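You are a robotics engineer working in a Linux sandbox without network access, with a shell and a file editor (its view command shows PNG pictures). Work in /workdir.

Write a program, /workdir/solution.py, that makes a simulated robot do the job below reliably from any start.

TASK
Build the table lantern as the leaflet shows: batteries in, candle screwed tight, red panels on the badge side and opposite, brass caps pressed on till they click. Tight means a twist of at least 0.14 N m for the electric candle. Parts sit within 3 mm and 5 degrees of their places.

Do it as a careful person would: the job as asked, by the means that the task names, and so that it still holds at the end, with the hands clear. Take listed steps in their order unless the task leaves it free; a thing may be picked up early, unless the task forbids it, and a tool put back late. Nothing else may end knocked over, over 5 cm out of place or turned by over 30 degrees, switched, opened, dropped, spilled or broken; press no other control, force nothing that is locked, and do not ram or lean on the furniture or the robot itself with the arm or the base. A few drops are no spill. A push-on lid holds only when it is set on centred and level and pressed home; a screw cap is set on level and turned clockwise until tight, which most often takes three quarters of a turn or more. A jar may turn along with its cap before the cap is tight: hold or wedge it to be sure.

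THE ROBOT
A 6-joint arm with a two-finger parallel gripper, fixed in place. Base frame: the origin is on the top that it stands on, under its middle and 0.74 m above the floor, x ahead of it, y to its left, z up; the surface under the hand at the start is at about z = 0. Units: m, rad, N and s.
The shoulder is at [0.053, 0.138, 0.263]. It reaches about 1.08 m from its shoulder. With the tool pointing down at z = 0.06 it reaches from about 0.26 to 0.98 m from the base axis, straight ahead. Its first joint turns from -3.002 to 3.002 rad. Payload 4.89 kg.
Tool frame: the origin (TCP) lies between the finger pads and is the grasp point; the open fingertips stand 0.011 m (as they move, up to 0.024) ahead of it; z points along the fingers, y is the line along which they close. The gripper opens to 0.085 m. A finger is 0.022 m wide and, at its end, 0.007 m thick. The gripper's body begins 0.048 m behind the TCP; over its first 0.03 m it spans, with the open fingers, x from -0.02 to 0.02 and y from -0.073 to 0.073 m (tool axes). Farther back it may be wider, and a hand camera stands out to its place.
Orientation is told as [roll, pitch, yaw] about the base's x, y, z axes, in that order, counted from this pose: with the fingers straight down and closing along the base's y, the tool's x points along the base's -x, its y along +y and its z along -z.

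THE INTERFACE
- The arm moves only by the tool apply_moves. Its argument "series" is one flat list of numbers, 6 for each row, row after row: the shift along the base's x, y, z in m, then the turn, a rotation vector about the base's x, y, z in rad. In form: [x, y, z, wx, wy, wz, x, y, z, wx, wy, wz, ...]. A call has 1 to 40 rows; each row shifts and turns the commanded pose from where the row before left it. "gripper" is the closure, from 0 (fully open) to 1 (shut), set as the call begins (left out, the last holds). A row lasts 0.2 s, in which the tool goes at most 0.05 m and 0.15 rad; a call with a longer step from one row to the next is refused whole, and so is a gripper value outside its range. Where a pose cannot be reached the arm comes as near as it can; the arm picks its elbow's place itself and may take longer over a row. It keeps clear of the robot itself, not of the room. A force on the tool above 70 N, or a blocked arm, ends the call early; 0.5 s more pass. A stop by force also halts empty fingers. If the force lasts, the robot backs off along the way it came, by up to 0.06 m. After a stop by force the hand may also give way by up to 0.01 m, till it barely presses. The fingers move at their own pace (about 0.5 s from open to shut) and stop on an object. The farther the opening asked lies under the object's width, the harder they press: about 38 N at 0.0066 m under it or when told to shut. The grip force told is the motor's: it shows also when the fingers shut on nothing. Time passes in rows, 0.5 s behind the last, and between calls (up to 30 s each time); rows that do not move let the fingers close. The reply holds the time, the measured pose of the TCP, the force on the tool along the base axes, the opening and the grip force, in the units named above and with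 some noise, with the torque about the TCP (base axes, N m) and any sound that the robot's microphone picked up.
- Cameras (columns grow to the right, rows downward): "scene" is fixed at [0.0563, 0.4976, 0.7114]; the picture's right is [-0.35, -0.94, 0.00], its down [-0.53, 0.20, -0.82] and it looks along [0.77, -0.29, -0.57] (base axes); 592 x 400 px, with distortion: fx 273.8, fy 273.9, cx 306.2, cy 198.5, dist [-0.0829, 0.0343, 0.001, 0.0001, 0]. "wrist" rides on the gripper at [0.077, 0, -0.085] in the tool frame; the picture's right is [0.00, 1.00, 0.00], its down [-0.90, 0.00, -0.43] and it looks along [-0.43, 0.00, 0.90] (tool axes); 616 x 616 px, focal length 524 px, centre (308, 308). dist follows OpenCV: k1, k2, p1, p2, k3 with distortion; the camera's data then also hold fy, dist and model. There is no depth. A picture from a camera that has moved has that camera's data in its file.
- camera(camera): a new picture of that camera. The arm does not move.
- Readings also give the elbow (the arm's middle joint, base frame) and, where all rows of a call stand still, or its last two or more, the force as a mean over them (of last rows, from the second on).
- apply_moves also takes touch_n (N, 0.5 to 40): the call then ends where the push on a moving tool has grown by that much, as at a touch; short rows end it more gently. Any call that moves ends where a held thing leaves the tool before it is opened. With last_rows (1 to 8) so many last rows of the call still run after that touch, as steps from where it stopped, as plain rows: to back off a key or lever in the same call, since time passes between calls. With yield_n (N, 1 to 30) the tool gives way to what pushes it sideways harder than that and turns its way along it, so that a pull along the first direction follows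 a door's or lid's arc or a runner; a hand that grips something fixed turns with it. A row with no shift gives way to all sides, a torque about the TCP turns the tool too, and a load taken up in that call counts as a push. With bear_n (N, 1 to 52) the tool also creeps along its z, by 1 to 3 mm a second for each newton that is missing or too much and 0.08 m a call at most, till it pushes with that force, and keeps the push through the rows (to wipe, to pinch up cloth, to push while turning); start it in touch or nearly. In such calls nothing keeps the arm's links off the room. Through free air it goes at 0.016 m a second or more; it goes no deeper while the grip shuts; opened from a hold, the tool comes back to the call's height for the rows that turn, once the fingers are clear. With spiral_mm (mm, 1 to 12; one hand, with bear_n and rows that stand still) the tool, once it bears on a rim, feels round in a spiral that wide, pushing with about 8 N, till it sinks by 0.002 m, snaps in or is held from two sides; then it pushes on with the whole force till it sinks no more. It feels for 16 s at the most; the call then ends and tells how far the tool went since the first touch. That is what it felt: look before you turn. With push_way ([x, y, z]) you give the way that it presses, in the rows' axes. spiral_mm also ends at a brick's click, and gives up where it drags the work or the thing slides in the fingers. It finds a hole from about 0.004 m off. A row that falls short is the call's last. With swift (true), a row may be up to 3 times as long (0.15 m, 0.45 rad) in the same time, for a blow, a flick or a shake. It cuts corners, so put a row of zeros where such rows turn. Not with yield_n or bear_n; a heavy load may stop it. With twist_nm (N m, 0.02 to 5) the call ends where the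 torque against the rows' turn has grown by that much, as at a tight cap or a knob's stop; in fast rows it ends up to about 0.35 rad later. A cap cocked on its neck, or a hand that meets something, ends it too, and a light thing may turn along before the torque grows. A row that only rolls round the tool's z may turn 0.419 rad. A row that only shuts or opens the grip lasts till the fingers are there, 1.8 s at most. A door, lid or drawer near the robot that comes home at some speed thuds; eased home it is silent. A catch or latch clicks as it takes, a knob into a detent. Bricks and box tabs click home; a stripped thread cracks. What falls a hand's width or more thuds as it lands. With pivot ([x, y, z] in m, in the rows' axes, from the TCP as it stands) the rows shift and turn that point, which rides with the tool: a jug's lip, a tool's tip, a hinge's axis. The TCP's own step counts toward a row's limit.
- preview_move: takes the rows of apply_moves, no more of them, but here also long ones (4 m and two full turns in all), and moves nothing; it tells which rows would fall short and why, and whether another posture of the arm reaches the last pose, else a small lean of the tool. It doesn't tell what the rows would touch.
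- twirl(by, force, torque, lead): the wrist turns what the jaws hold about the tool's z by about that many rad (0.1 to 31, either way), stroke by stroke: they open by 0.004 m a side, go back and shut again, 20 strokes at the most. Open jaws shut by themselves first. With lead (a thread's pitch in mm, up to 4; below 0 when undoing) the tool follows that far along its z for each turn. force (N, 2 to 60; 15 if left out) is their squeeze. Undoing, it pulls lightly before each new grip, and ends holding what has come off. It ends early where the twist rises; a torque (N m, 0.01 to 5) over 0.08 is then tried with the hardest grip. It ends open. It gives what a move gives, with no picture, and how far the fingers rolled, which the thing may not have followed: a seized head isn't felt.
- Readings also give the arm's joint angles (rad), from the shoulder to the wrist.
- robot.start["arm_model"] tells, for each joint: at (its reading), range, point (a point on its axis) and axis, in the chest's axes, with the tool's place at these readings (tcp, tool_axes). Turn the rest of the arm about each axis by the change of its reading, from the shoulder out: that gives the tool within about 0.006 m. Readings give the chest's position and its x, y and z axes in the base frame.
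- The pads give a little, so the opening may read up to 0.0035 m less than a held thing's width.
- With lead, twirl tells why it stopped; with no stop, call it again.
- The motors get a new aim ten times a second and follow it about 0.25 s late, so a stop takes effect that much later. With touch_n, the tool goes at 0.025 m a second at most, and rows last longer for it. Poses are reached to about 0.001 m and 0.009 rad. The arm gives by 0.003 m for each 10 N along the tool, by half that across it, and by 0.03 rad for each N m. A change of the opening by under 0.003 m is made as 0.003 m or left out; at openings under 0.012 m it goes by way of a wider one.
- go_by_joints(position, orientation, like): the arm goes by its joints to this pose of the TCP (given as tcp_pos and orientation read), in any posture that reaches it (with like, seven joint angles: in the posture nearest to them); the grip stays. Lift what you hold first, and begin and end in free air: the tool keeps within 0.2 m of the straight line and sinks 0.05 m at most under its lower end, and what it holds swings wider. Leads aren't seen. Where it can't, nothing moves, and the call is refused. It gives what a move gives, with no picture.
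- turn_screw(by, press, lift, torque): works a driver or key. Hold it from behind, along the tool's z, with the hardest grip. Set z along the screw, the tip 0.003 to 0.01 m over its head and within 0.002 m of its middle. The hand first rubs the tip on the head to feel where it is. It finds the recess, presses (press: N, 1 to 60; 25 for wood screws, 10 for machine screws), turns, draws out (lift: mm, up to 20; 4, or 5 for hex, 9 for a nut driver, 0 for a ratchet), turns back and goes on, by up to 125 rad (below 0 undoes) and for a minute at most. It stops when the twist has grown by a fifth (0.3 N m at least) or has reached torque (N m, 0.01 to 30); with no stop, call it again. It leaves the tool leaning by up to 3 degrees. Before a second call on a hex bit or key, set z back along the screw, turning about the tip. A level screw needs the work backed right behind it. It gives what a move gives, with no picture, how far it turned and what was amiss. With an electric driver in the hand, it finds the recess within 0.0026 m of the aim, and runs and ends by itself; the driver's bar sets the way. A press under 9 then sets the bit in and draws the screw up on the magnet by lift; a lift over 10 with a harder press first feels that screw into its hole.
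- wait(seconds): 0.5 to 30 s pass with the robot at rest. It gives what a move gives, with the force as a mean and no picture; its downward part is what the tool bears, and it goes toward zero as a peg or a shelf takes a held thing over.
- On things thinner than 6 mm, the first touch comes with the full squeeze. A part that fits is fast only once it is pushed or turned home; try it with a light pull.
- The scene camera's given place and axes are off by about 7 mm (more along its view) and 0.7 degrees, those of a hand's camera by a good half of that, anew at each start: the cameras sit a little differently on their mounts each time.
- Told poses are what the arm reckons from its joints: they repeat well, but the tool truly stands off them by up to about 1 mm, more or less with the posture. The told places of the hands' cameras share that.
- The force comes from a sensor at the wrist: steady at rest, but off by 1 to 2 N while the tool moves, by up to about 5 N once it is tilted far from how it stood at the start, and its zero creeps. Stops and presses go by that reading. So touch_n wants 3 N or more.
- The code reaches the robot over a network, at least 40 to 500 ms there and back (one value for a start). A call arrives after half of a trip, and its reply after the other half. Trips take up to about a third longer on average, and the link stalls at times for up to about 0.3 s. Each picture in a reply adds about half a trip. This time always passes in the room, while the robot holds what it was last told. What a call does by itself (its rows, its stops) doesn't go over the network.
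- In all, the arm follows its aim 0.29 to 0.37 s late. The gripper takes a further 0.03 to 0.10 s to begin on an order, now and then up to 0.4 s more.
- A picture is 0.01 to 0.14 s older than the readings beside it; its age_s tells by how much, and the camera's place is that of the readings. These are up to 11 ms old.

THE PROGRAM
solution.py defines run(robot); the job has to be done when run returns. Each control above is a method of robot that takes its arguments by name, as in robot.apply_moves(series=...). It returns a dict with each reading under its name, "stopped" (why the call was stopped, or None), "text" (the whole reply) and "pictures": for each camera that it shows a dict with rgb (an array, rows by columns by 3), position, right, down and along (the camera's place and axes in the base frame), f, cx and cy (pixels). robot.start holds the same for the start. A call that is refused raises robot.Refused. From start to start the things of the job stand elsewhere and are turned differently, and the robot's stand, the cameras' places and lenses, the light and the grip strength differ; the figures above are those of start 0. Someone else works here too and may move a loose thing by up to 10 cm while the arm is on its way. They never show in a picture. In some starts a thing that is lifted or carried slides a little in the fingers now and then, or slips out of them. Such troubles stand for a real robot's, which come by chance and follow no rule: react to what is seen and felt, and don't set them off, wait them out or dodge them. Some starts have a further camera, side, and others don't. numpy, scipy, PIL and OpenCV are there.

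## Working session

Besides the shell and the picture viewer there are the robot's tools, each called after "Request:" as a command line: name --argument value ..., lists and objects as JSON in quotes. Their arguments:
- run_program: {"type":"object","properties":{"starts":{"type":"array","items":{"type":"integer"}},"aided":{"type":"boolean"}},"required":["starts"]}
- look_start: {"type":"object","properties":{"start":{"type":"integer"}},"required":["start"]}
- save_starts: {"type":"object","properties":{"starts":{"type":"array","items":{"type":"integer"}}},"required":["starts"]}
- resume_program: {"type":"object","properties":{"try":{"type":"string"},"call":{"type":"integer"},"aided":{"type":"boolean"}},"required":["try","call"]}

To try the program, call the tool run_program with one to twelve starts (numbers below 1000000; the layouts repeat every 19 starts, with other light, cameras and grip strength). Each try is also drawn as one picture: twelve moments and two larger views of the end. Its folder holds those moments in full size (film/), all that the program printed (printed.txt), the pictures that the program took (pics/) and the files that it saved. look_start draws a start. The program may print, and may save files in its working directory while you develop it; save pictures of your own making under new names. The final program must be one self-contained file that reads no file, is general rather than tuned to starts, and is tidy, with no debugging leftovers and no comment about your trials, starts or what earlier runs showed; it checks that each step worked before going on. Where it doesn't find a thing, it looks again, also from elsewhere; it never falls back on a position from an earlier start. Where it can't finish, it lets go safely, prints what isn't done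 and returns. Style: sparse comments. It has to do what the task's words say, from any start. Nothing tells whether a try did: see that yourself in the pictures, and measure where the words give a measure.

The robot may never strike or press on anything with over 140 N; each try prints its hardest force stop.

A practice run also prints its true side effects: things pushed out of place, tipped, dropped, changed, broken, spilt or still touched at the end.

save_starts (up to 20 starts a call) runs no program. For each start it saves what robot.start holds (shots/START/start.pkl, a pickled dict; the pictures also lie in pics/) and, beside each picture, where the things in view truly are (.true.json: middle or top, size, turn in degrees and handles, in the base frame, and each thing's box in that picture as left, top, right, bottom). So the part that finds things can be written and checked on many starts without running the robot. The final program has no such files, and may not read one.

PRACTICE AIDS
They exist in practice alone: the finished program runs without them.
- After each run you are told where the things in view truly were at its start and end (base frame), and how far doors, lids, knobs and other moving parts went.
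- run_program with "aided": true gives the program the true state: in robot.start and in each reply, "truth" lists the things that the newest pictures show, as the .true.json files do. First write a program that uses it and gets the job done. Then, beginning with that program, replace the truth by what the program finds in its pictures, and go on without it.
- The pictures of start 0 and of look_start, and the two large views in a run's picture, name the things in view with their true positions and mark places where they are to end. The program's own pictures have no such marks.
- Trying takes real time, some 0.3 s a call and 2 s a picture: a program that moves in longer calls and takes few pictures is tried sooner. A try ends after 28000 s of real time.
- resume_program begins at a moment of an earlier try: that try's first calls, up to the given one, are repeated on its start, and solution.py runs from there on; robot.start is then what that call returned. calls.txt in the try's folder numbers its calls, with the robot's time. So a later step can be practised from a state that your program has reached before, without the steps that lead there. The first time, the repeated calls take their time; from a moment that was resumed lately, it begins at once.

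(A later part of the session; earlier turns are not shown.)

```bash
cd /workdir && cat src/g_grips.py
```

```text
# ---------------------------------------------------------------- choosing grips

ROUND, PLATES = ("battery", "candle", "cap"), ("panel", "strip")
WIDTHS = {"battery": 14, "candle": 48, "cap": 18, "post": 18, "panel": 5, "strip": 5, "frame": 14, "base": 39, "leaflet": 3}
STANDOFF, RETREAT = 0.065, 0.05


class Grip:
    """The tool's pose in a part's frame, with the fingertips so many mm past a point of the part.

    With a skew the fingers meet a plate at that angle, and it settles between them as it is lifted.
    """

    def __init__(self, point, frame, tilt, width, depth, cost, skew=0.0):
        self.least, self.width, self.cost = width * MM, (width + 2 * depth * abs(np.tan(skew))) * MM, cost
        self.skew = skew  # DEV
        self.tool, self.settled = (
            pose(np.array(point) * MM, rot(frame) @ rot(EX * a) @ rot(EY * tilt) @ DOWN) @ pose((depth * MM - fingertip(w)) * EZ)
            for a, w in ((skew, self.width), (0, self.least)))


def both_ways(*values):
    return [s * v for v in values for s in (1, -1)]


def low_depth(tilt, radius):
    """How far slanted fingertips can go past the axis of a lying part before they meet the table."""
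    return (radius - 1.3 - 11 * abs(np.cos(tilt))) / abs(np.sin(tilt))


def grips(thing):
    kind, width, none = thing.kind, WIDTHS[thing.kind], np.zeros(3)
    tilts, slants = [0] + both_ways(0.2, 0.4, 0.6, 0.85), both_ways(0.8, 1.0, 1.2, 1.4, PI / 2, 1.9, 2.3)
    quarters = np.arange(4)[:, None] * PI / 2 * EZ
    if kind == "battery" and thing.upright:
        found = [Grip(41 * EZ, none, t, width, 12 - 8 * abs(t), abs(t)) for t in tilts]
    elif kind == "battery":
        found = [Grip(40 * EZ, none, t, width, low_depth(t, 7), abs(t - 0.9) / 2) for t in slants[2:]]
    elif kind == "candle" and thing.upright:
        found = [Grip(52 * EZ, none, t, width, 16, abs(t)) for t in tilts]
    elif kind == "candle":
        found = [Grip(44 * EZ, none, t, width, depth, abs(t - 0.7) / 3 + (14 - depth) / 20)
                 for t in both_ways(0.6) + slants for depth in (14, 4)]
    elif kind == "cap" and thing.upright:
        found = [Grip((2 + 11 * abs(np.sin(t))) * EZ, none, t, width, 0, abs(t)) for t in tilts]
    elif kind == "cap":
        found = [Grip(np.interp(abs(t), (0.8, 1.0, 1.6, 1.9), (6.5, 9, 11.5, 6)) * EZ, none, t, width, low_depth(t, 9),
                      abs(abs(t) - 1.15) + 0.6 * (t < 0)) for t in slants]
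        found += [Grip(11 * abs(t) * EZ, none, t, width, low_depth(t, 9), abs(t) - 0.3 * np.sign(t)) for t in both_ways(1.2, PI / 2)]
    elif kind == "post":
        found = [Grip(150 * EZ, q, t, width, 19, abs(t)) for q in quarters for t in tilts if thing.upright]
    elif kind == "base":
        found = [Grip(45 * EZ, k * PI / 4 * EZ, t, width, 7 - 10 * abs(t), abs(t)) for k in range(8) for t in tilts[:5]]
    elif kind == "leaflet":
        found = [Grip((aside, 149, 264), rotvec(rot(-EX * PI / 6) @ rot(q)), t, width, 22, 3 * t * t + abs(aside) / 100)
                 for q in quarters[::2] for t in tilts for aside in [0] + both_ways(60, 120)]
    else:
        height, *depths = {"panel": (102, 21, 10), "strip": (30, 13, 8), "frame": (45, 18, 14)}[kind]
        found = [Grip((aside, 0, height), q, t, width, depth, abs(t) + abs(aside) / 40 + shallow / 4)
                 for q in quarters[::2] for t in tilts for aside in (0, -18, 18) for shallow, depth in enumerate(depths)]
    if kind in PLATES and thing.astray:
        size = np.ptp(thing.shape.bounds, axis=0) / MM
        found += edge_grips(size / 2 * EZ, np.eye(3), *size)
    return sorted(found, key=lambda grip: grip.cost)


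def edge_grips(centre, axes, length, thickness, height):
    """Grips on the faces of a plate that lies in the x-z plane of these axes, from any of its edges."""
    found = []
    for k, half in itertools.product(range(4), (0, PI)):
        frame = axes @ rot(EY * k * PI / 2) @ rot(EZ * half)
        along, out = (height, length) if k % 2 else (length, height)
        for aside in [0] + both_ways(20, 38) if along > 100 else [0]:
            edge, cost = centre + frame @ (aside, 0, out / 2), 1 + abs(aside) / 200
            found += [Grip(edge - 9 * frame[:, 2], rotvec(frame), t, thickness, 7, cost + abs(t) / 4)
                      for t in [0] + both_ways(0.4, 0.8, 1.05)]
            found += [Grip(edge - depth / np.cos(skew) * frame[:, 2], rotvec(frame), 0, thickness, depth,
                           cost + 2 * abs(skew) + 2 / depth, skew) for skew in both_ways(0.25, 0.5, 0.7) for depth in (7, 4)]
    return found


def rough_grips(thing):
    """Grips that won't do for seating a part but are good enough to put it down elsewhere."""
    kind, slants, found = thing.kind, both_ways(0.8, 1.0, 1.2, PI / 2, 1.9, 2.1, 2.3), []
    if kind == "cap" and not thing.upright:
        found = [Grip(9 * EZ, EX * yaw, t, 8.9 + 12.2 * abs(np.sin(yaw)) + 8.9 * np.cos(yaw), low_depth(t, 9), 2 + abs(np.cos(t)))
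                 for yaw in [PI / 2] + both_ways(1.15, 0.75, 0.35) for t in slants]
    elif kind == "post" and thing.astray:
        for z, roll, t in itertools.product((36, 60, 85, 110, 135, 158), np.arange(16) * PI / 8, slants):
            width = 18 * (abs(np.cos(roll)) + abs(np.sin(roll)))
            found.append(Grip(z * EZ, roll * EZ, t, width, low_depth(t, 9), width / 9 + abs(z - 105) / 100))
    elif kind == "strip" and thing.astray:
        for aside, roll, t in itertools.product([0] + both_ways(20, 42), [0] + both_ways(0.25, 0.5), slants):
            width, rise = 37 * np.cos(roll) + 5 * abs(np.sin(roll)), 18.5 * abs(np.sin(roll))
            found += [Grip((aside, 0, 18.5), EX * (a + roll), t + PI / 2, width, low_depth(t, max(rise + 1, 2.6)),
                           1.5 + abs(aside) / 100 + abs(np.cos(t)) + 3 * abs(roll)) for a in both_ways(PI / 2)]
    elif kind == "frame" and thing.astray:
        found = edge_grips(6 * EZ, rot(EX * PI / 2), 146, 12, 146)
        found += [Grip((aside, 60 * a, 6), q * EZ, t + PI / 2, 26, low_depth(t, 6), 1 + abs(np.cos(t)) / 2)
                  for aside in (0, -25, 25) for a in (-1, 1) for q in (0, PI) for t in slants]
    return sorted(found, key=lambda grip: grip.cost)


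def likes(kind, T):
    """The poses in which a part looks and fits as in this one."""
    if kind in ROUND and abs(T[2, 2]) < 0.5:
        across = unit(np.cross(T[:3, 2], EZ))
        T = pose(T[:3, 3], np.c_[np.cross(across, T[:3, 2]), across, T[:3, 2]])
        return [T @ turned(EZ, half + roll) for half in (0, PI) for roll in ((0, -0.3, 0.3) if kind == "candle" else (0,))]
    count = 24 if kind in ROUND else 1 if kind == "post" else 2
    return [T @ turned(EZ, 2 * PI * k / count) for k in range(count)]


def backed(T, distance):
    return shifted(T, -distance * T[:3, 2])


def awkwardness(space, T, *others):
    """Grows as the room between T and the other poses gets tight or the arm nears the ends of its reach."""
    gap = space.gap(T)
    for other in others:
        gap = min(gap, space.gap(T, other)) if gap > 0.0008 else gap
    if gap <= 0.0008:
        return np.inf
    q = joints_for(T)
    return 100 * max(0.006 - gap, 0) + np.maximum(0.25 - np.minimum(q - JOINT_LOW, JOINT_HIGH - q), 0).sum()


class Move:
    """A way to take a part: the grip, the part's pose as gripped, the opening to come with and any place to put it down."""

    def __init__(self, cost, grip, start, opening):
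        self.cost, self.grip, self.start, self.opening = cost, grip, start, opening
        self.tool, self.end = start @ grip.tool, None


class Stroke:
    """A way to move a part with the fingertips: touch it along a direction, bear on it and follow these poses."""

    def __init__(self, opening, direction, poses):
        self.opening, self.direction, self.poses, self.tool = opening, direction, poses, poses[0]
        self.approach = [shifted(self.tool, up * EZ - 0.02 * direction) for up in (0.04, 0)]


class Planner:
    """Chooses how to take a part so that it can also be put where it has to go."""

    def __init__(self, part, others, table, tried=()):
        self.part, self.others, self.table, self.floor, self.tried = part, others, table, table.z, tried
        self.grips, self.rough = grips(part), rough_grips(part)
        self.taking_here = functools.cache(functools.partial(self.taking, part.pose))

    def around(self):
        return np.concatenate([carry(t.pose, t.shape.cloud) for t in self.others])

    def room(self, T):
        """The gap between the part at T and the other things."""
        return self.part.shape.distance(carry(inverse(T), self.around)).min()

    def wariness(self, tool):
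        """A cost on tool poses that were tried in vain more than once."""
        return max(sum(near(tool, T, 0.01, 0.3) for T in self.tried) - 1, 0)

    def taking(self, T, grip):
        """The move that takes the part at T with this grip, or None."""
        kind, best = self.part.kind, Move(np.inf, grip, T, OPEN)
        if kind not in ROUND and (T @ grip.tool)[2, 2] > min((T @ grip.settled)[2, 2] + 1e-6, -0.2):
            return None
        for spare in (0.016, 0.009):
            space = Space(self.others + [Thing(kind, T)], self.floor, grip.width + spare)
            for P in likes(kind, T) if kind in ROUND else [T]:
                tool = P @ grip.tool
                cost = grip.cost + awkwardness(space, tool, backed(tool, STANDOFF)) + abs(tool[2, 1]) + self.wariness(tool)
                if cost < best.cost and joints_for(shifted(tool, 0.032 * Thing(kind, P).way_up)) is not None:
                    best = Move(cost, grip, P, space.width)
                if best.cost < grip.cost + 0.06:
                    return best
        return best if best.cost < np.inf else None

    def can_take(self, more_grips=()):
        return any(self.taking_here(grip) for grip in [*self.grips, *more_grips])

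    def putting(self, goals, rise, grip_tool, width, slack=0.0):
        """The cost of lowering the part by so much onto the best goal, that goal's index and the part's pose."""
        space, best = Space(self.others, self.floor, width + 0.008, slack=slack), (np.inf, None, None)
        for k, goal in enumerate(goals):
            short_of_click = 0.003 * EZ * (self.part.kind == "cap" and goal[2, 2] > 0.9)
            for P in likes(self.part.kind, goal):
                tool = shifted(P, short_of_click) @ grip_tool
                cost = awkwardness(space, tool, shifted(tool, rise * EZ), backed(tool, RETREAT)) + self.wariness(tool)
                if cost < best[0]:
                    best = (cost, k, P)
                if cost < 0.01:
                    return best
        return best

    def move(self, T, goals, rise, known=None, more_grips=()):
        """The best move from T to any of the goals, or None."""
        best, least, known = None, np.inf, {} if known is None else known
        taking = self.taking_here if T is self.part.pose else functools.partial(self.taking, T)
        for grip in [*self.grips, *more_grips]:
            move = taking(grip) if grip.cost + known.get(grip, 0) < least else None
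            if move and move.cost < least:
                if grip not in known:
                    known[grip] = self.putting(goals, rise, grip.settled, grip.width)[0]
                if move.cost + known[grip] < least:
                    least = move.cost + known[grip]
                    best = Move(least, grip, move.start, move.opening)
        return best

    def clearance(self, points):
        return np.min([t.shape.distance(carry(inverse(t.pose), points)) for t in self.others], axis=0)

    def roominess(self, spots):
        low, high = (self.clearance(spots + height * EZ) for height in (0.01, 0.2))
        return 2 * np.minimum(low, 0.07) + np.minimum(high, 0.18) - 0.3 * np.abs(np.hypot(*spots[:, :2].T) - 0.68)

    def free_spots(self):
        """Roomy spots on the table, the best first."""
        spots, chosen = self.table.spots(0.08), []
        spots = spots[self.clearance(spots + 0.01 * EZ) > self.part.shape.radius + 0.012]
        for spot in spots[np.argsort(-self.roominess(spots))]:
            if all(np.linalg.norm(spot - other) > 0.09 for other in chosen):
                chosen.append(spot)
        return chosen[:5]

    def walls(self, kinds=RACKS):
        """Frames at the foot of the racks' sides, with y pointing outward, the nearest first."""
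        found = []
        for rack, k in itertools.product((t for t in self.others if t.kind in kinds), range(4)):
            along, out = np.roll(rack.shape.bounds[1][:2], k)
            found += [rack.pose @ turned(EZ, k * PI / 2) @ pose((aside, out, 0)) for aside in {0, *both_ways(max(along - 0.03, 0))}]
        return sorted(found, key=lambda wall: np.linalg.norm(carry(wall, 0.06 * EY) - self.part.centre))

    def stands(self, rest):
        """For each free place, the part's poses if it rested there in this way. Panels need a rack's slot."""
        part = self.part
        centred = shifted(rest, -carry(rest, np.mean(part.shape.bounds, axis=0)) * (1, 1, 0))
        loose = Planner(part, [t for t in self.others if t.kind not in RACKS], self.table)
        slots = [t.pose for rack in self.others if rack.kind in RACKS for t in rack_load(rack.kind, rack.pose) if t.kind in PLATES]
        return ([[T] for T in slots if part.kind in PLATES and loose.room(T) > 0.015]
                + [[level(*spot, yaw) @ centred for yaw in np.arange(12) * PI / 6] for spot in self.free_spots() if part.kind != "panel"])

    def resting_places(self):
        return [T for rest in RESTS[self.part.kind] for poses in self.stands(rest) for T in poses]

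    def move_aside(self, T):
        """The best move to this place, or None, also if the part was put there twice in vain."""
        if sum(near(T, P, 0.005, 4) for P in self.tried) > 1:
            return None
        move = self.move(self.part.pose, [T], 0.03, more_grips=self.rough)
        if move:
            move.end = T
        return move

    def detour(self, goals, rise, coming=()):
        """A move to a place from which the part can go to a goal once the coming things stand, or None.

        A fallen flat-sided part may have to be turned upright in several stages.
        """
        part = self.part
        if not (part.kind in ROUND or part.astray) or not self.can_take(self.rough):
            return None
        rests = RESTS[part.kind]
        if part.kind in ROUND:
            rests = [min(rests, key=lambda T: abs(T[2, 2] - part.pose[2, 2]))]
        for stage, (_, alike) in enumerate(itertools.groupby(rests, lambda T: round(T[2, 2]))):
            resting, alike, known, places = copy.copy(part), list(alike), {}, []
            resting.pose = alike[0]
            later = Planner(resting, [*self.others, *coming], self.table)
            for poses in [poses for rest in alike for poses in later.stands(rest)]:
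                onward = [later.move(T, goals, rise, known, later.rough if stage else ()) for T in poses]
                for second in sorted(filter(None, onward), key=lambda move: move.cost):
                    first = self.move_aside(second.start)
                    if first:
                        return first
                    places.append(second.start)
            goals, rise = (goals if stage else []) + places[:24], 0.03
        return None

    def shelving(self, goals, rise):
        """A move that leaves a plate flat on the post rack with its top edge jutting out, or None.

        A panel, held by its faces, is leant on the rack and tips onto it.
        """
        part, known, size = self.part, {}, np.ptp(self.part.shape.bounds, axis=0)
        if part.kind not in PLATES or not part.astray or not self.can_take(self.rough):
            return None
        for k, wall in itertools.product((2, 1, 3), self.walls(["post rack"])):
            centred = turned(EY, k * PI / 2) @ pose(-size / 2 * EZ)
            flat = wall @ pose((0, -0.006, 0.0285), rot(EX * PI / 2)) @ centred
            leaning = wall @ pose((0, 0.01, 0.001), rot(EX * 0.25)) @ pose(size[0 if k % 2 else 2] / 2 * EZ) @ centred
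            end = flat if part.kind == "strip" else leaning
            move = min(self.room(flat), self.room(end)) > -0.001 and self.move_aside(end)
            if move and self.move(flat, goals, rise, known):
                return move
        return None

    def as_it_lies(self, spots):
        """The part's poses on these spots if it were laid down without being righted."""
        part = self.part
        lying = shifted(part.pose, -np.r_[part.centre[:2], carry(part.pose, part.shape.cloud)[:, 2].min()])
        return [level(*spot, yaw) @ lying for spot in spots for yaw in np.arange(12) * PI / 6]

    def removal(self):
        """A move that lays a fallen part in a roomier place, or None."""
        if not self.part.astray or not self.can_take(self.rough):
            return None
        here = self.roominess(np.r_[self.part.centre[:2], self.floor][None])
        spots = [spot for spot in self.free_spots() if self.roominess(spot[None]) > here + 0.02]
        return next(filter(None, map(self.move_aside, self.as_it_lies(spots))), None)

    def handier(self, goals, rise):
        return self.detour(goals, rise) or self.shelving(goals, rise) or self.removal()

    def first_move(self, goals, rise):
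        return self.move(self.part.pose, goals, rise) or self.handier(goals, rise)

    def best_stroke(self, strokes):
        space = Space(self.others, self.floor, strokes[0].opening)
        free = (s for s in sorted(strokes, key=lambda s: self.wariness(s.tool))
                if space.gap(s.tool) > 0.003 and space.gap(s.poses[-1]) > 0.003)
        return next((s for s in free if space.gap(*s.approach, *s.poses, shifted(s.poses[-1], 0.04 * EZ)) > 0.003), None)

    def rake(self, spot, turn=0.0, wanted=lambda spot, turn: True):
        """The stroke that drags the part by its top to this spot and turns it by so much, if it is wanted there."""
        part = self.part
        start = level(*part.centre, heading(part.pose[:3, 0]))
        end = level(*spot[:2], part.centre[2], heading(part.pose[:3, 0]) + turn)
        need = min(self.room(part.pose) - 0.002, 0.003)
        if any(self.room(T @ inverse(start) @ part.pose) < need for T in straight(start, end, 0.012)) or not wanted(spot, turn):
            return None
        all_round = np.arange(12) * PI / 6
        spread = {"panel": all_round, "strip": both_ways(PI / 2)}.get(part.kind, ())
        for opening, yaws in ((0.05, spread), (0.0, all_round if abs(turn) < 0.25 else ())):
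            hands = [pose(np.ptp(part.shape.bounds, axis=0).min() / 2 * EZ, rot(EZ * yaw) @ rot(EY * tilt) @ DOWN)
                     @ pose((-0.011 * np.sign(tilt), 0, -fingertip(opening))) for tilt in [0] + both_ways(0.3, 0.6) for yaw in yaws]
            stroke = hands and self.best_stroke([Stroke(opening, -EZ, [start @ hand, end @ hand]) for hand in hands])
            if stroke:
                return stroke
        return None

    def swing_up(self, wall, length):
        """The stroke that pushes a flat panel against a wall and swings it up until it leans there, or None."""
        tips = [carry(wall, rot(EX * a) @ (0, length, 0.0014) + (0.005 * np.sin(a) + 0.011) * EY)
                for a in np.linspace(0, PI / 2 + 0.1, 15)]
        hands = [pose(fingertip(0) * EZ, wall[:3, :3] @ rot(EZ * yaw) @ DOWN) for yaw in both_ways(PI / 2)]
        return self.best_stroke([Stroke(0.0, -wall[:3, 1], [shifted(hand, tip) for tip in tips]) for hand in hands])

    def walling(self):
        """The stroke that brings a flat panel to the foot of a wall, or stands it up once it is there, or None."""
        part = self.part
        for wall in self.walls():
            turn, spot = heading(wall[:3, 0]) - heading(part.pose[:3, 0]), carry(wall, 0.062 * EY)
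            swing = self.swing_up(wall, (0.112 if abs(wrap(turn, PI)) < PI / 4 else 0.107) - 0.004)
            there = np.linalg.norm(spot - part.centre) < 0.011 and abs(wrap(turn, PI / 2)) < 0.25
            stroke = swing and (swing if there else self.rake(spot, wrap(turn, PI / 2)))
            if stroke and self.table.inset(spot) > 0.04:
                return stroke
        return None

    def handy(self, spot, turn):
        """Whether a strip could be taken if it lay flat on this spot, turned by so much."""
        axes = rot(EZ * (heading(self.part.pose[:3, 0]) + turn))
        tools = [backed(pose(spot + 0.007 * EZ, axes @ rot(EZ * half) @ rot(EY * tilt) @ DOWN), fingertip(0.04))
                 for tilt in [0] + both_ways(0.37) for half in (0, PI)]
        return any(Space(self.others, self.floor, 0.053).gap(T, backed(T, STANDOFF)) > 0.006 for T in tools)

    def stroke(self):
        """A stroke that brings a fallen part nearer to being taken, or None."""
        part = self.part
        flat = abs(part.pose[2, 1]) > 0.99 and part.centre[2] < self.floor + 0.008
        here = np.r_[part.centre[:2], self.floor]
        spots = np.r_[[here], self.table.spots(min(self.table.inset(here), 0.08))]
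        merit = self.roominess(spots) - 0.2 * np.linalg.norm(spots - here, axis=1)
        strokes = (self.rake(spots[k]) for k in np.argsort(-merit) if merit[k] > merit[0] + 0.01)
        if part.kind == "panel" and flat:
            strokes = itertools.chain([self.walling()], strokes)
        elif part.kind == "strip" and not (flat and self.handy(here, 0)):
            ends = itertools.product(spots[np.argsort(-merit)[:300]], [0] + both_ways(0.4, 0.8, 1.2) * bool(flat))
            strokes = itertools.chain((self.rake(*end, self.handy) for end in ends), strokes)
        return next(filter(None, strokes), None)

    def slide(self, T, only=None, margin=0.005):
        """The best move that slides the part over the table to this pose, or None."""
        best, least, way = None, np.inf, [self.part.pose] + straight(self.part.pose, T, 0.008)[::-1]
        for grip in only or self.grips:
            space, ends = Space(self.others, self.floor, grip.width + 0.024), (self.part.pose @ grip.tool, T @ grip.tool)
            stations = [backed(ends[0], STANDOFF), *ends, backed(ends[1], STANDOFF)]
            if grip.cost < least and space.gap(*stations) > 0.004:
                cost = grip.cost + self.wariness(ends[0]) + 3 * max(-0.3 - joints_for(stations[0])[1], 0)
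                if cost < least and all(self.gap_to_part(P, grip, space.width) > margin for P in way):
                    best, least = Move(cost, grip, self.part.pose, space.width), cost
        return best

    def sliding_grips(self):
        return [grip for grip in self.grips if self.slide(self.part.pose, [grip])]

    def slides(self, steps, suits):
        """The suitable poses, the nearest first, that the part can slide to by these shifts and turns in its own frame."""
        part = self.part
        inset, need = min(self.table.inset(part.centre) - 0.01, 0.09), min(self.room(part.pose) - 0.001, 0.008)
        for x, y, yaw in sorted(steps, key=lambda s: np.linalg.norm(np.multiply(s, (1, 1, 0.5 * part.shape.radius)))):
            T = part.pose @ level(x, y, 0, yaw)
            if (self.table.inset(Thing(part.kind, T).centre) > inset and self.room(T) > need and suits(T)
                    and all(self.room(S) > need for S in straight(part.pose, T, 0.012))):
                yield T

    def gap_to_part(self, T, grip, opening):
        """How near all but the fingers come to the part at T, in this grip and as the arm swings round to it."""
        part, tool = Thing(self.part.kind, T), T @ grip.tool
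        postures = joints_for(tool), joints_for(backed(tool, STANDOFF))
        bodies = [None if q is None else body_balls(q, opening, NO_LOAD) for q in postures]
        if any(body is None for body in bodies):
            return -1.0
        balls = np.concatenate(bodies)
        balls = balls[np.linalg.norm(balls[:, :3] - tool[:3, 3], axis=1) > 0.05]
        gaps = part.shape.distance(carry(inverse(T), balls[:, :3])) - balls[:, 3]
        return min(gaps.min(), shoulder_gap(part, min(q[0] for q in postures)))

    def leaflet_aside(self, leaflet, solve):
        """The nearest place at which the leaflet is easy to take again and solve(planner) finds a way, or None."""
        part, rest = self.part, [t for t in self.others if t is not leaflet]
        without, mover = Planner(part, rest, self.table), Planner(leaflet, rest + [part], self.table)
        mover.grips = mover.sliding_grips()
        moves = [solve(without)]
        if not moves[0]:
            return None
        moves += itertools.islice(filter(None, map(without.taking_here, without.grips + without.rough)), 12)
        bodies = np.array([body_balls(joints_for(move.tool), moves[0].opening, NO_LOAD) for move in moves])

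        def makes_way(T):
            gaps = leaflet.shape.distance(carry(inverse(T), bodies[..., :3].reshape(-1, 3))) - bodies[..., 3].ravel()
            return gaps.reshape(len(moves), -1).min(1).max() > 0.015

        steps = itertools.product(np.arange(-15, 16) * 0.03, np.arange(-12, 7) * 0.02, np.arange(-4, 5) * 0.12)
        for T in itertools.islice(mover.slides(steps, makes_way), 60):
            moved = Thing("leaflet", T)
            if (mover.slide(T) and len(Planner(moved, rest, self.table).sliding_grips()) > 7
                    and solve(Planner(part, rest + [moved], self.table))):
                return T
        return None
```

```bash
cd /workdir && cat src/b_parts.py src/c_vision.py; ls; ls tries 2>/dev/null | tail -20
```

```text
CORNERS = ((-1, -1), (1, -1), (1, 1), (-1, 1))
RACK_SLOTS = (np.arange(4) - 1.5) * 0.055


def base_shape():
    s = Shape(3.5).patch((0, 0, 35), 75 * EX, 75 * EY).solid((-75, -75, 0), (75, 75, 35))
    s.solid((-78, -78, 0), (78, 78, 10)).circle((0, 0, 55), 19.65).drum(35, 55, 19.5)
    for a, b in CORNERS:
        s.patch((58 * a, 58 * b, 35), 6.05 * EX, 6.05 * EY)
    for a in (-1, 1):
        s.patch((8.35 * a, 0, 55), 7.27 * EX, 7.27 * EY)
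    return s


def frame_shape():
    s = Shape().solid((-48, -7, 39), (48, 7, 51)).solid((-47, -6, 0), (47, 6, 12))
    s.patch((0, 0, 12), 73 * EX, 73 * EY).patch((0, 0, 0), 73 * EY, 73 * EX)
    for a in (-1, 1):
        s.patch((0, 26.5 * a, 12), 47 * EX, 20.5 * EY).patch((0, 26.5 * a, 0), 20.5 * EY, 47 * EX)
        s.solid((42 * a - 5, -6, 12), (42 * a + 5, 6, 40))
        s.solid((60 * a - 13, -73, 0), (60 * a + 13, 73, 12)).solid((-73, 60 * a - 13, 0), (73, 60 * a + 13, 12))
    for a, b in CORNERS:
        s.circle((58 * a, 58 * b, 12), 4.5)
    return s


def post_shape():
    """The grooves open toward +x and +y."""
    s = Shape(2.5).lathe([(171, 3.9), (191.8, 3.9), (194, 1.9)]).circle((0, 0, 194), 1.9)
    s.drum(171, 191.8, 3.9).drum(171, 194, 1.9).block((-5.8, -5.8, 0), (5.8, 5.8, 21))
    g = 2.75
    section = [(-9, -9), (9, -9), (9, -g), (4, -g), (4, g), (9, g), (9, 9), (g, 9), (g, 4), (-g, 4), (-g, 9), (-9, 9)]
    for k, corner in enumerate(section):
        s.line((*section[k - 1], 171), (*corner, 171), EZ)
    s.spacing = 7
    for a, b in CORNERS:
        s.line((9 * a, 9 * b, 21), (9 * a, 9 * b, 171), a * EX, b * EY)
    for a in (-g, g):
        s.line((9, a, 21), (9, a, 171), EX).line((a, 9, 21), (a, 9, 171), EY)
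    return s.solid((-9, -9, 21), (9, 9, 171))


def candle_shape():
    s = Shape(3).lathe([(0, 24), (68.5, 24)]).lathe([(70, 3), (78, 5.6), (94.5, 0.7)])
    s.circle((0, 0, 0), 24, -1, True).circle((0, 0, 0), 20, -1).circle((0, 0, 70), 23, 1, True)
    return s.drum(0, 68.5, 24).drum(0, 70, 22.5).drum(70, 86, 3).drum(70, 95, 0.6)


def cap_shape():
    dome = [(12.2 + 8.9 * np.sin(a), 8.9 * np.cos(a)) for a in np.linspace(0, 1.55, 12)]
    s = Shape(1.5).lathe([(0, 8.9)] + dome).circle((0, 0, 0), 8.9, -1, True).circle((0, 0, 0), 4, -1)
    return s.circle((0, 0, 12), 8.9, 0, True).drum(0, 13, 8.9).drum(0, 18, 6.5).drum(0, 20.7, 2.5)


def battery_shape():
    s = Shape(1.6).lathe([(0, 6.95), (48.6, 6.85)]).circle((0, 0, 0), 6.9, -1, True).circle((0, 0, 34.8), 6.85, 0, True)
    s.circle((0, 0, 48.9), 6.55, 1, True).circle((0, 0, 50.1), 2.4, 1, True)
    return s.drum(0, 48.9, 6.85).drum(0, 50.3, 2.5)


def leaflet_shape():
    """The sheet leans back from its lower edge on the x axis toward +y."""
    low, high = np.array([0, 0, 5]), np.array([0, 149, 264])
    s = Shape(8, berth=4).patch((low + high) / 2, 210 * EX, (high - low) / 2)
    s.line(high - 210 * EX, high + 210 * EX, EZ).solid((-209, 0, 0), (209, 175, 4))
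    for t in np.arange(1, 11) / 10:
        s.solid((-209, 149 * t + 1, 0), (209, 175 if t < 0.15 else 153, 4 + 259 * t))
    return s


def slab(length, width, height, spacing=4.0, foot=True):
    return Shape(spacing, least=9 if foot else 2).block((-length / 2, -width / 2, 0), (length / 2, width / 2, height), foot)


def rack_top_shape():
    s = Shape(3).patch((0, 0, 0), 105 * EX, 64 * EY).solid((-105, -64, -14), (105, 64, 0))
    for x in RACK_SLOTS / MM:
        s.patch((x, 0, 0), 3 * EX, 54.5 * EY)
    return s


SHAPES = {
    "base": base_shape(), "frame": frame_shape(), "post": post_shape(), "candle": candle_shape(),
    "cap": cap_shape(), "battery": battery_shape(), "leaflet": leaflet_shape(),
    "panel": slab(107, 5, 112), "strip": slab(107, 5, 37, 3),
    "post rack": slab(210, 40, 26, 5, False), "panel rack": slab(210, 128, 18, 5, False),
    "strip rack": slab(210, 128, 14, 5, False), "holder": slab(80, 32, 16, 4, False),
}
RACK_TOP = rack_top_shape()
CAP_BORE = Shape(1).circle((0, 0, 0), 4, -1)
FRAME_HANDLE = Shape(2).block((-47.4, -6.4, 39.6), (47.4, 6.4, 50.4))


class Assembly(Shape):
    """Shapes at their seats, as one."""

    def __init__(self, members):
        super().__init__()
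        self.members = [(shape, seat, inverse(seat)) for shape, seat in members]
        self.bounds = members[0][0].bounds

    def outline(self, eye):
        parts = []
        for shape, seat, back in self.members:
            points, tangents, facing = shape.outline(carry(back, eye))
            parts.append((carry(seat, points), tangents @ seat[:3, :3].T, facing))
        return [np.concatenate(p) for p in zip(*parts)]

    def hides(self, eye, points, grow):
        return np.any([shape.hides(carry(back, eye), carry(back, points), grow) for shape, _, back in self.members], 0)


class Thing:
    def __init__(self, kind, place):
        self.kind, self.shape, self.pose = kind, SHAPES[kind], place
        self.seat = None
        self.red = self.secured = self.astray = False

    @property
    def way_up(self):
        return self.pose[:3, 2] if self.upright else EZ

    @property
    def centre(self):
        return carry(self.pose, np.mean(self.shape.bounds, axis=0))

    @property
    def upright(self):
        return self.pose[2, 2] > 0.9


def fingertip(width):
    """How far the fingertips stand ahead of the TCP at this opening."""
    return np.sqrt(0.057 ** 2 - (width / 2 - 0.0061) ** 2) - 0.0327


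@functools.cache
def hand_shape(width):
    """What the fingers hide from the camera at an opening given in mm."""
    s, tip = Shape(), fingertip(width * MM) / MM
    for side in (-1, 1):
        for x, inner, outer, back, front in ((11, 1, 7, 38, 0), (12, 3, 14, 45, 7), (19, 1, 32, 90, 40)):
            y = sorted((side * (width / 2 + inner), side * (width / 2 + outer)))
            s.solid((-x, y[0], tip - back), (x, y[1], tip - front))
    return s


# ---------------------------------------------------------------- vision

CHANCE = 0.3
ON_TABLE, ANY_WAY = (0.01, 0.01, 0, 0, 0, 0.2), (0.004, 0.004, 0.004, 0.05, 0.05, 0.05)


class Lens:
    """How the wrist camera truly sits, relative to its told place, and its colour cast."""

    def __init__(self):
        self.error = np.eye(4)
        self.cast = np.zeros(3, np.float32)


def told_pose(picture):
    u, _, v = np.linalg.svd(np.c_[picture["right"], picture["down"], picture["along"]])
    return pose(picture["position"], u @ v)


def gradients(image):
    return [cv2.Sobel(image, cv2.CV_32F, *order, scale=1 / 8) for order in ((1, 0), (0, 1))]


def edge_field(image, blur, floor):
    """Edge directions as doubled angles, with a length near 1 on any clear edge."""
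    gx, gy = gradients(cv2.GaussianBlur(np.log(image + np.float32(15)), (0, 0), blur))
    xx, yy, xy = (gx * gx).sum(2), (gy * gy).sum(2), (gx * gy).sum(2)
    return np.dstack([xx - yy, 2 * xy]) / (xx + yy + floor ** 2)[..., None]


def sample(image, pixels):
    grid = np.asarray(pixels, np.float32)
    flat = grid.reshape(grid.shape[0], -1, 2)
    found = cv2.remap(image, flat, None, cv2.INTER_LINEAR, borderMode=cv2.BORDER_REPLICATE)
    return found.reshape(grid.shape[:-1] + image.shape[2:])


class View:
    def __init__(self, picture, lens, tool, width, load=()):
        self.rgb = np.ascontiguousarray(picture["rgb"], np.uint8)
        self.told, self.lens, self.tool, self.load = told_pose(picture), lens, tool, load
        self.hand = hand_shape(round(width / MM))
        self.focal = picture["f"]
        self.middle = np.array([picture["cx"], picture["cy"]]) - 0.5
        self.size = np.array(self.rgb.shape[1::-1])

    @property
    def pose(self):
        return self.told @ self.lens.error

    def smooth(self):
        return cv2.GaussianBlur(self.rgb.astype(np.float32), (0, 0), 0.7)

    def slopes(self):
        return gradients(self.smooth)

    def field(self):
        return edge_field(self.rgb, 1.5, 0.04)

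    def logs(self):
        return np.log(cv2.GaussianBlur(self.smooth, (0, 0), 0.8) + 6)

    @property
    def tints(self):
        """Log colours with the table's own colour taken out."""
        return self.logs - self.lens.cast

    def project(self, points):
        local = carry(inverse(self.pose), points)
        return local[..., :2] / np.maximum(local[..., 2:], 1e-3) * self.focal + self.middle

    def hit(self, pixel, z):
        T = self.pose
        ray = T[:3, :3] @ np.r_[(pixel - self.middle) / self.focal, 1]
        return T[:3, 3] + ray * (z - T[2, 3]) / min(ray[2], -1e-3)

    def sees(self, points, things=()):
        eye, pixels = self.pose[:3, 3], self.project(points)
        seen = np.all((pixels > 3) & (pixels < self.size - 4), axis=1)
        if seen.any():
            back, rest = inverse(self.tool), points[seen]
            behind_hand = self.hand.hides(carry(back, eye), carry(back, rest), 0.0012)
            seen[seen] = ~behind_hand & ~covered(eye, rest, [*things, *self.load])
        return seen

    def without_load(self):
        bare = copy.copy(self)
        bare.load = ()
        return bare


def covered(eye, points, things):
    hidden = np.zeros(len(points), bool)
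    middle = points.mean(0)
    sight, spread = middle - eye, np.linalg.norm(points - middle, axis=1).max()
    for thing in things:
        off = thing.centre - eye
        if np.linalg.norm(off - sight * np.clip(off @ sight / (sight @ sight), 0, 1)) < spread + thing.shape.radius:
            back = inverse(thing.pose)
            hidden |= thing.shape.hides(carry(back, eye), carry(back, points), 0.001)
    return hidden


def visible_edges(shape, T, view, things):
    """Edge points in the room, their pixels and their normals in the picture."""
    eye = carry(inverse(T), view.pose[:3, 3])
    points, tangents, facing = shape.outline(eye)
    keep = facing & ~shape.hides(eye, points, -0.0003)
    points, tangents = carry(T, points[keep]), tangents[keep] @ T[:3, :3].T
    keep = view.sees(points, things)
    points, tangents = points[keep], tangents[keep]
    pixels = view.project(points)
    along = unit(view.project(points + 1e-4 * tangents) - pixels)
    return points, pixels, along[:, ::-1] * (1, -1)


def likeness(shape, T, views, things, shifts):
    """A quick, tolerant measure of how well the pictures show the shape at each shift."""
    total, count = np.zeros(len(shifts)), 10
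    for view in views:
        points, _, n = visible_edges(shape, T, view, things)
        if len(points):
            field = sample(view.field, view.project(points + shifts[:, None]))
            total += np.sum(field * np.c_[n[:, 0] ** 2 - n[:, 1] ** 2, 2 * n[:, 0] * n[:, 1]], axis=(1, 2))
            count += len(points)
    return total / count


def likeliest(shape, poses, views, things, span=0.0, step=0.002, axes=(EX, EY)):
    """The poses, each shifted to suit the pictures, the best first."""
    marks = np.arange(-round(span / step), round(span / step) + 1) * step
    shifts = np.array(list(itertools.product(marks, repeat=len(axes)))) @ np.array(axes)
    scores = [likeness(shape, T, views, things, shifts) for T in poses]
    return [shifted(poses[k], shifts[scores[k].argmax()]) for k in np.argsort([-s.max() for s in scores])]


def tint_at(points, views, things):
    """The tints of all these points, from every view that shows them."""
    return np.concatenate([sample(v.tints, v.project(points))[v.sees(points, things)] for v in views])


def nearby_edges(view, pixels, normals, reach):
    """Offsets and weights of the picture's edges along each normal."""
    steps = np.arange(-reach - 1, reach + 2)
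    line = pixels[:, None] + normals[:, None] * steps[:, None]
    gx, gy = (sample(g, line) for g in view.slopes)
    nx, ny = normals[:, 0, None, None], normals[:, 1, None, None]
    across, along = np.linalg.norm(gx * nx + gy * ny, axis=2), np.linalg.norm(gx * ny - gy * nx, axis=2)
    a, b, c = across[:, :-2], across[:, 1:-1], across[:, 2:]
    contrast = b / (sample(view.smooth, line)[:, 1:-1].mean(2) + 30)
    peak = (b >= a) & (b > c) & (b > 1.6 * along[:, 1:-1]) & (contrast > 0.025)
    offsets = steps[1:-1] + np.where(peak, 0.5 * (a - c) / np.minimum(a - 2 * b + c, -1e-6), 0)
    return offsets, peak * contrast ** 2 / (contrast ** 2 + 0.06 ** 2)


class Fit:
    """A pose, the share of its edge points that the pictures bear out, and how far that is beyond chance."""

    def __init__(self, place, score, count):
        self.pose, self.score, self.count = place, score, count
        self.support = (score - CHANCE) * np.sqrt(count)


def fit(shape, T, views, spread, things=(), pivot=None, reach=0.004, lens=None):
    """Moves the shape until its edges lie on the pictures' edges.

    spread is the expected error along and about the axes of the pivot pose.
    With a lens, the camera's mounting error is solved for as well.
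    """
    if pivot is None:
        pivot = pose(carry(T, np.mean(shape.bounds, axis=0)))
    spread = np.r_[spread, [0.005] * 3 + [0.01] * 3] if lens else np.array(spread, float)
    moved = np.zeros(len(spread))
    for share in (1, 0.6, 0.35, 0.2, 0, 0):
        rows, offsets, weights, scales = [], [], [], []
        for view in views:
            points, pixels, normals = visible_edges(shape, T, view, things)
            if not len(points):
                continue
            C = view.pose
            local = carry(inverse(C), points)
            pull = np.c_[normals, -np.sum(normals * local[:, :2], axis=1) / local[:, 2]] * view.focal / local[:, 2:]
            pull = pull @ C[:3, :3].T
            frames = [(pivot, 1), (C, -1)] if lens else [(pivot, 1)]
            rows.append(np.hstack([s * np.c_[pull @ F[:3, :3], np.cross(points - F[:3, 3], pull) @ F[:3, :3]]
                                   for F, s in frames]) * spread)
            span = int(np.clip(share * reach * view.focal / np.median(local[:, 2]), 2, 30))
            for found, store in zip(nearby_edges(view, pixels, normals, span), (offsets, weights)):
                store.append(np.pad(found, ((0, 0), (0, 61 - found.shape[1]))))
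            scales.append(np.full(len(points), span))
        if sum(map(len, rows)) < 8:
            return Fit(T, 0.0, 0)
        J, offsets, weights, scales = map(np.concatenate, (rows, offsets, weights, scales))
        best = np.argsort(-weights, axis=1)[:, :5]
        offsets, weights = (np.take_along_axis(a, best, 1) for a in (offsets, weights))
        step, index = np.zeros(len(spread)), np.arange(len(J))
        for narrowing in (0.7, 0.6, 0.5, 0.4, 0.35, 0.35):
            width = scales * narrowing
            belief = weights * np.exp(-0.5 * ((offsets - (J @ step)[:, None]) / width[:, None]) ** 2)
            chosen = belief.argmax(1)
            w = belief[index, chosen] / (1 + width)
            step = np.linalg.solve((J.T * w) @ J + np.eye(len(step)), (J.T * w) @ offsets[index, chosen] - moved)
        moved += step
        step = step * spread
        after = pivot @ pose(step[:3], rot(step[3:6]))
        T, pivot = after @ inverse(pivot) @ T, after
        if lens:
            lens.error = lens.error @ pose(step[6:9], rot(step[9:]))
    return Fit(T, float(np.mean(np.max(weights * np.exp(-0.5 * (offsets / 1.1) ** 2), axis=1))), len(J))


class Plan:
    """The edges of several views, laid onto level planes."""
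    CELL = 0.002

    def __init__(self, views, low, high):
        self.views, self.low = views, np.array(low)
        self.size = [fft.next_fast_len(int(n), True) for n in (np.array(high) - low)[::-1] / self.CELL]
        self.layers = {}

    def layer(self, z):
        key = round(z / MM)
        if key not in self.layers:
            total, count = 0, 0.5
            for view in self.views:
                C = inverse(view.pose)
                K = np.array([[view.focal, 0, view.middle[0]], [0, view.focal, view.middle[1]], [0, 0, 1]])
                H = K @ np.c_[C[:3, :2] * self.CELL, carry(C, (*self.low, z))]
                flat = cv2.warpPerspective(view.smooth, H, self.size[::-1], borderMode=cv2.BORDER_REPLICATE,
                                           flags=cv2.INTER_LINEAR | cv2.WARP_INVERSE_MAP)
                y, x = np.mgrid[2:self.size[0]:4, 2:self.size[1]:4]
                spots = np.c_[self.low + np.c_[x.ravel(), y.ravel()] * self.CELL, np.full(x.size, z)]
                seen = cv2.erode(view.sees(spots).reshape(x.shape).astype(np.float32), None)
                seen = cv2.resize(seen, self.size[::-1])[..., None]
                total, count = total + seen * edge_field(flat, 0.9, 0.06), count + seen
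            self.layers[key] = fft.rfft2(total / count, axes=(0, 1))
        return self.layers[key]

    def matches(self, shape, rest, turn, count):
        """The likeliest places of a shape that rests in this way, turned by up to that much."""
        eye = carry(inverse(rest), 9 * EZ)
        points, tangents, facing = shape.outline(eye)
        facing &= ~shape.hides(eye, points, -0.0003)
        points, tangents = carry(rest, points), tangents @ rest[:3, :3].T
        keep = facing & (np.abs(tangents[:, 2]) < 0.1)
        points, angles = points[keep], np.arctan2(tangents[keep, 1], tangents[keep, 0]) + PI / 2
        heights = np.round(points[:, 2], 3)
        levels = [z for z in np.unique(heights) if np.mean(heights == z) > 0.12]
        best, best_yaw = np.full(self.size, -9.0), np.zeros(self.size)
        for yaw in np.arange(0, turn, max(0.005 / shape.radius, 0.035)):
            cells = np.round(points @ rot(EZ * yaw).T / self.CELL).astype(int)
            votes = np.c_[np.cos(2 * (angles + yaw)), np.sin(2 * (angles + yaw))]
            spectrum = 0
            for z in levels:
                pattern, at = np.zeros((*self.size, 2), np.float32), heights == z
                np.add.at(pattern, (-cells[at, 1] % self.size[0], -cells[at, 0] % self.size[1]), votes[at])
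                product = fft.rfft2(pattern, axes=(0, 1)) * self.layer(z)
                spectrum = spectrum + product[..., 0] + product[..., 1]
            score = fft.irfft2(spectrum, self.size) / len(points)
            best_yaw[score > best] = yaw
            best = np.maximum(best, score)
        found = []
        for _ in range(count):
            y, x = np.unravel_index(best.argmax(), best.shape)
            found.append(level(*(self.low + np.array([x, y]) * self.CELL), 0, best_yaw[y, x]) @ rest)
            cv2.circle(best, (int(x), int(y)), int(0.25 * shape.radius / self.CELL), -9.0, -1)
        return found
alldry.sh
base0.py
blk.py
build.py
cal1.npy
capdir.pkl
d1.py
d2.py
d3.py
d4.py
d5.py
d6.py
dev.py
dims.py
dry.py
e.py
e1.py
e2.py
e3.py
e4.py
e5.py
e6.py
e7.py
ed.py
fin_056.py
fin_059.py
fin_082.py
fin_x.py
full.py
harness.py
hd.py
insp.py
insp2.py
insp3.py
lg.sh
log.txt
mont.py
mp.py
multi.py
o1.txt
o2.txt
o3.txt
o66.txt
o67.txt
p1.py
p2.py
p3.py
p4.py
pics
pk.py
pl.py
pl2.py
probe_self.py
raw.sh
raw.txt
rc.sh
rec.sh
runs
s44.pkl
self2.pkl
shots
sl.py
solution.py
src
src_bak_026
src_bak_032
src_bak_043
src_bak_044
src_bak_047
src_bak_055
src_bak_058
start0
sv.py
t1.py
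t10.py
t11.py
t12.py
t13.py
t14.py
t15.py
t16.py
t17.py
t18.py
t19.py
t2.py
t20.py
t21.py
t22.py
t23.py
t24.py
t25.py
t26.py
t27.py
t28.py
t29.py
t3.py
t30.py
t31.py
t4.py
t40.py
t41.py
t42.py
t43.py
t44.py
t45.py
t46.py
t47.py
t48.py
t49.py
t5.py
t50.py
t51.py
t52.py
t53.py
t54.py
t55.py
t56.py
t57.py
t58.py
t59.py
t6.py
t60.py
t61.py
t62.py
t63.py
t64.py
t65.py
t66.py
t67.py
t68.py
t69.py
t7.py
t70.py
t8.py
t9.py
top.py
tr.py
tt.py
v
why.py
wk.py
x1.py
x2.py
x3.py
x4.py
x5.py
```

```bash
cd /workdir && ls runs | tail -22; cat pl2.py mp.py e7.py insp.py; ls runs/083_start1037; cat runs/083_start1037/printed.txt | head -30
```

```text
077_start1020
078_start1016
079_start1015
080_start1014
081_start1019
081_start204
081_start205
081_start206
082_start1027
082_start1028
082_start1029
082_start1030
082_start1031
082_start1032
083_start1024
083_start1025
083_start1026
083_start1036
083_start1037
083_start1038
084_start1018
084_start1037
import sys,glob,json,re,numpy as np
d=glob.glob(f'runs/{sys.argv[1]}*')[0]
cams=[c for c in (l.split() for l in open(d+'/calls.txt')) if c[3]=='camera']
js=sorted(glob.glob(d+'/pics/*wrist.json'),key=lambda f:int(re.search(r'/(\d+)_',f[len(d):])[1]))[-len(cams):]
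for c,f in zip(cams,js):
    if int(sys.argv[2])<=int(c[0])<=int(sys.argv[3]): print(c[0],c[1],f.split('/')[-1][:-11],np.round(json.load(open(f))['position'],2))
import sys,glob,cv2,numpy as np
ims=[]
for a in sys.argv[1:]:
    r,ns=a.split(':'); d=glob.glob(f'runs/{r}*')[0]
    for n in ns.split(','):
        f=sorted(glob.glob(d+'/pics/*wrist.png'))[int(n)] if n[0]=='-' else f'{d}/pics/{int(n):03d}_wrist.png'
        im=cv2.resize(cv2.imread(f),(380,380),interpolation=cv2.INTER_AREA); cv2.putText(im,r[-4:]+' '+f[-13:-10],(4,16),0,.5,(0,255,255),1); ims.append(im)
c=min(len(ims),4 if len(ims) in(4,7,8) else 3)
while len(ims)%c: ims.append(0*ims[0])
cv2.imwrite('v/a.png',np.vstack([np.hstack(ims[i:i+c]) for i in range(0,len(ims),c)]))
def run(robot):
    w = Builder(Counted(robot))
    if STATE: restore(w, STATE)
    att = w.attempt; n = [0]
    def attempt(a, *k):
        r = att(a, *k); n[0] += w.unsettled and a == w.step
        if n[0] > 5 or any(t.secured for t in w.scene.all('candle')): raise SystemError('dev stop')
        return r
    w.attempt = attempt
    try: w.build()
    except SystemError: print('candle tight:', any(t.secured for t in w.scene.all('candle')))
def run(robot):
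    arm = Arm(robot); seen = []
    def note(r):
        for t in r.get('truth') or []:
            if 'centre' in t and not any(s['name'] == t['name'] and np.linalg.norm(np.subtract(s['centre'], t['centre'])) < .005 for s in seen): seen.append(t)
    note(robot.start); note(robot.camera(camera='scene'))
    b = next(t for t in seen if t['name'] == 'lantern base'); B = level(*b['centre'][:2], b['foot_top_z'][0], np.radians(b['yaw']))
    want = dict(battery=2, candle=1, post=4, panel=4, strip=4, frame=1)
    mine = lambda k: [t for t in seen if k in t['name'] and 'rack' not in t['name'] and 'holder' not in t['name']]
    goto = lambda T: arm.fly(joint_line(joints_for(arm.aim, LEEWAY), joints_for(T)))
    for (x, y), lean in [((0, 0), .44), ((.05, 0), .44), ((0, .06), .44), ((0, -.06), .44), ((-.05, 0), .44), ((0, 0), 0), ((0, .06), 0), ((0, -.06), 0), ((.06, 0), 0)]:
        if all(len(mine(k)) >= n for k, n in want.items()): break
        target = B[:3, 3] + (x, y, .21); axes = rot(EZ * bearing(target)) @ rot(-EY * lean) @ DOWN
        eye = target - .2 * axes @ GAZE; T = pose(eye - axes @ CAMERA, axes); T[2, 3] = max(T[2, 3], B[2, 3] + .29)
        if joints_for(T) is None: continue
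        goto(T); note(robot.camera(camera='wrist'))
    out = []
    for k, n in {**want, 'cap': 4}.items():
        e = []
        for t in mine(k):
            seats = [Thing(k, B @ s.pose).centre - .0065 * EZ * (k == 'candle') for s in SEATS if s.kind == k and s.red == ('red' in t['name'])]
            e.append((cdist([t['centre']], seats).min() * 1e3, t['tilt']))
        out.append(f'{k} {len(e)}/{n}' + (' %.1fmm %ddeg' % tuple(np.max(e, 0)) if e else ''))
    print('; '.join(out))
    arm.grip(0); hs = []; space = Space(lantern(B, 'post', 'frame'), B[2, 3], 0.0)
    for s in SEATS[-4:]:
        spot = carry(B @ s.pose, .0207 * EZ)
        for lean in (0, .12, .24, .36):
            axes = rot(EZ * bearing(spot)) @ rot(-EY * lean)
            poses = [backed(pose(spot - 0.009 * EZ, axes @ rot(EZ * yaw) @ DOWN), fingertip(0) + 0.009) for yaw in np.arange(12) * PI / 6]
            costs = [awkwardness(space, T, shifted(T, .04 * EZ)) + 0.05 * apart(T, arm.aim)[1] for T in poses]
            if min(costs) < np.inf: break
        T = poses[np.argmin(costs)]
        goto(shifted(T, .04 * EZ)); arm.line(shifted(T, .007 * EZ), .01)
        arm.line(shifted(T, -.006 * EZ), .0005, touch_n=3)
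        hs.append((arm.tool - T)[2, 3] * 1e3); arm.fly(straight(arm.aim, shifted(T, .04 * EZ), .02))
    print('cap tops over their clicked height, mm:', np.round(hs, 1), 'new click:', arm.clicked)
calls.txt
film
film.png
pics
printed.txt
solution.py
setback: the lantern does not show where it was
setback: the candle is not on its socket
setback: a candle is not to be found
setback: a candle is not to be found
setback: a candle is not to be found
setback: a candle is not to be found
setback: a candle is not to be found
setback: a candle is not to be found
setback: a candle is not to be found
setback: a candle is not to be found
setback: a candle is not to be found
setback: a candle is not to be found
setback: a candle is not to be found
setback: a candle is not to be found
setback: a candle is not to be found
setback: a candle is not to be found
not done: 1 x candle not fitted, 4 x post not fitted, 4 x panel not fitted, 4 x strip not fitted, 1 x frame not fitted, 4 x cap not fitted
```

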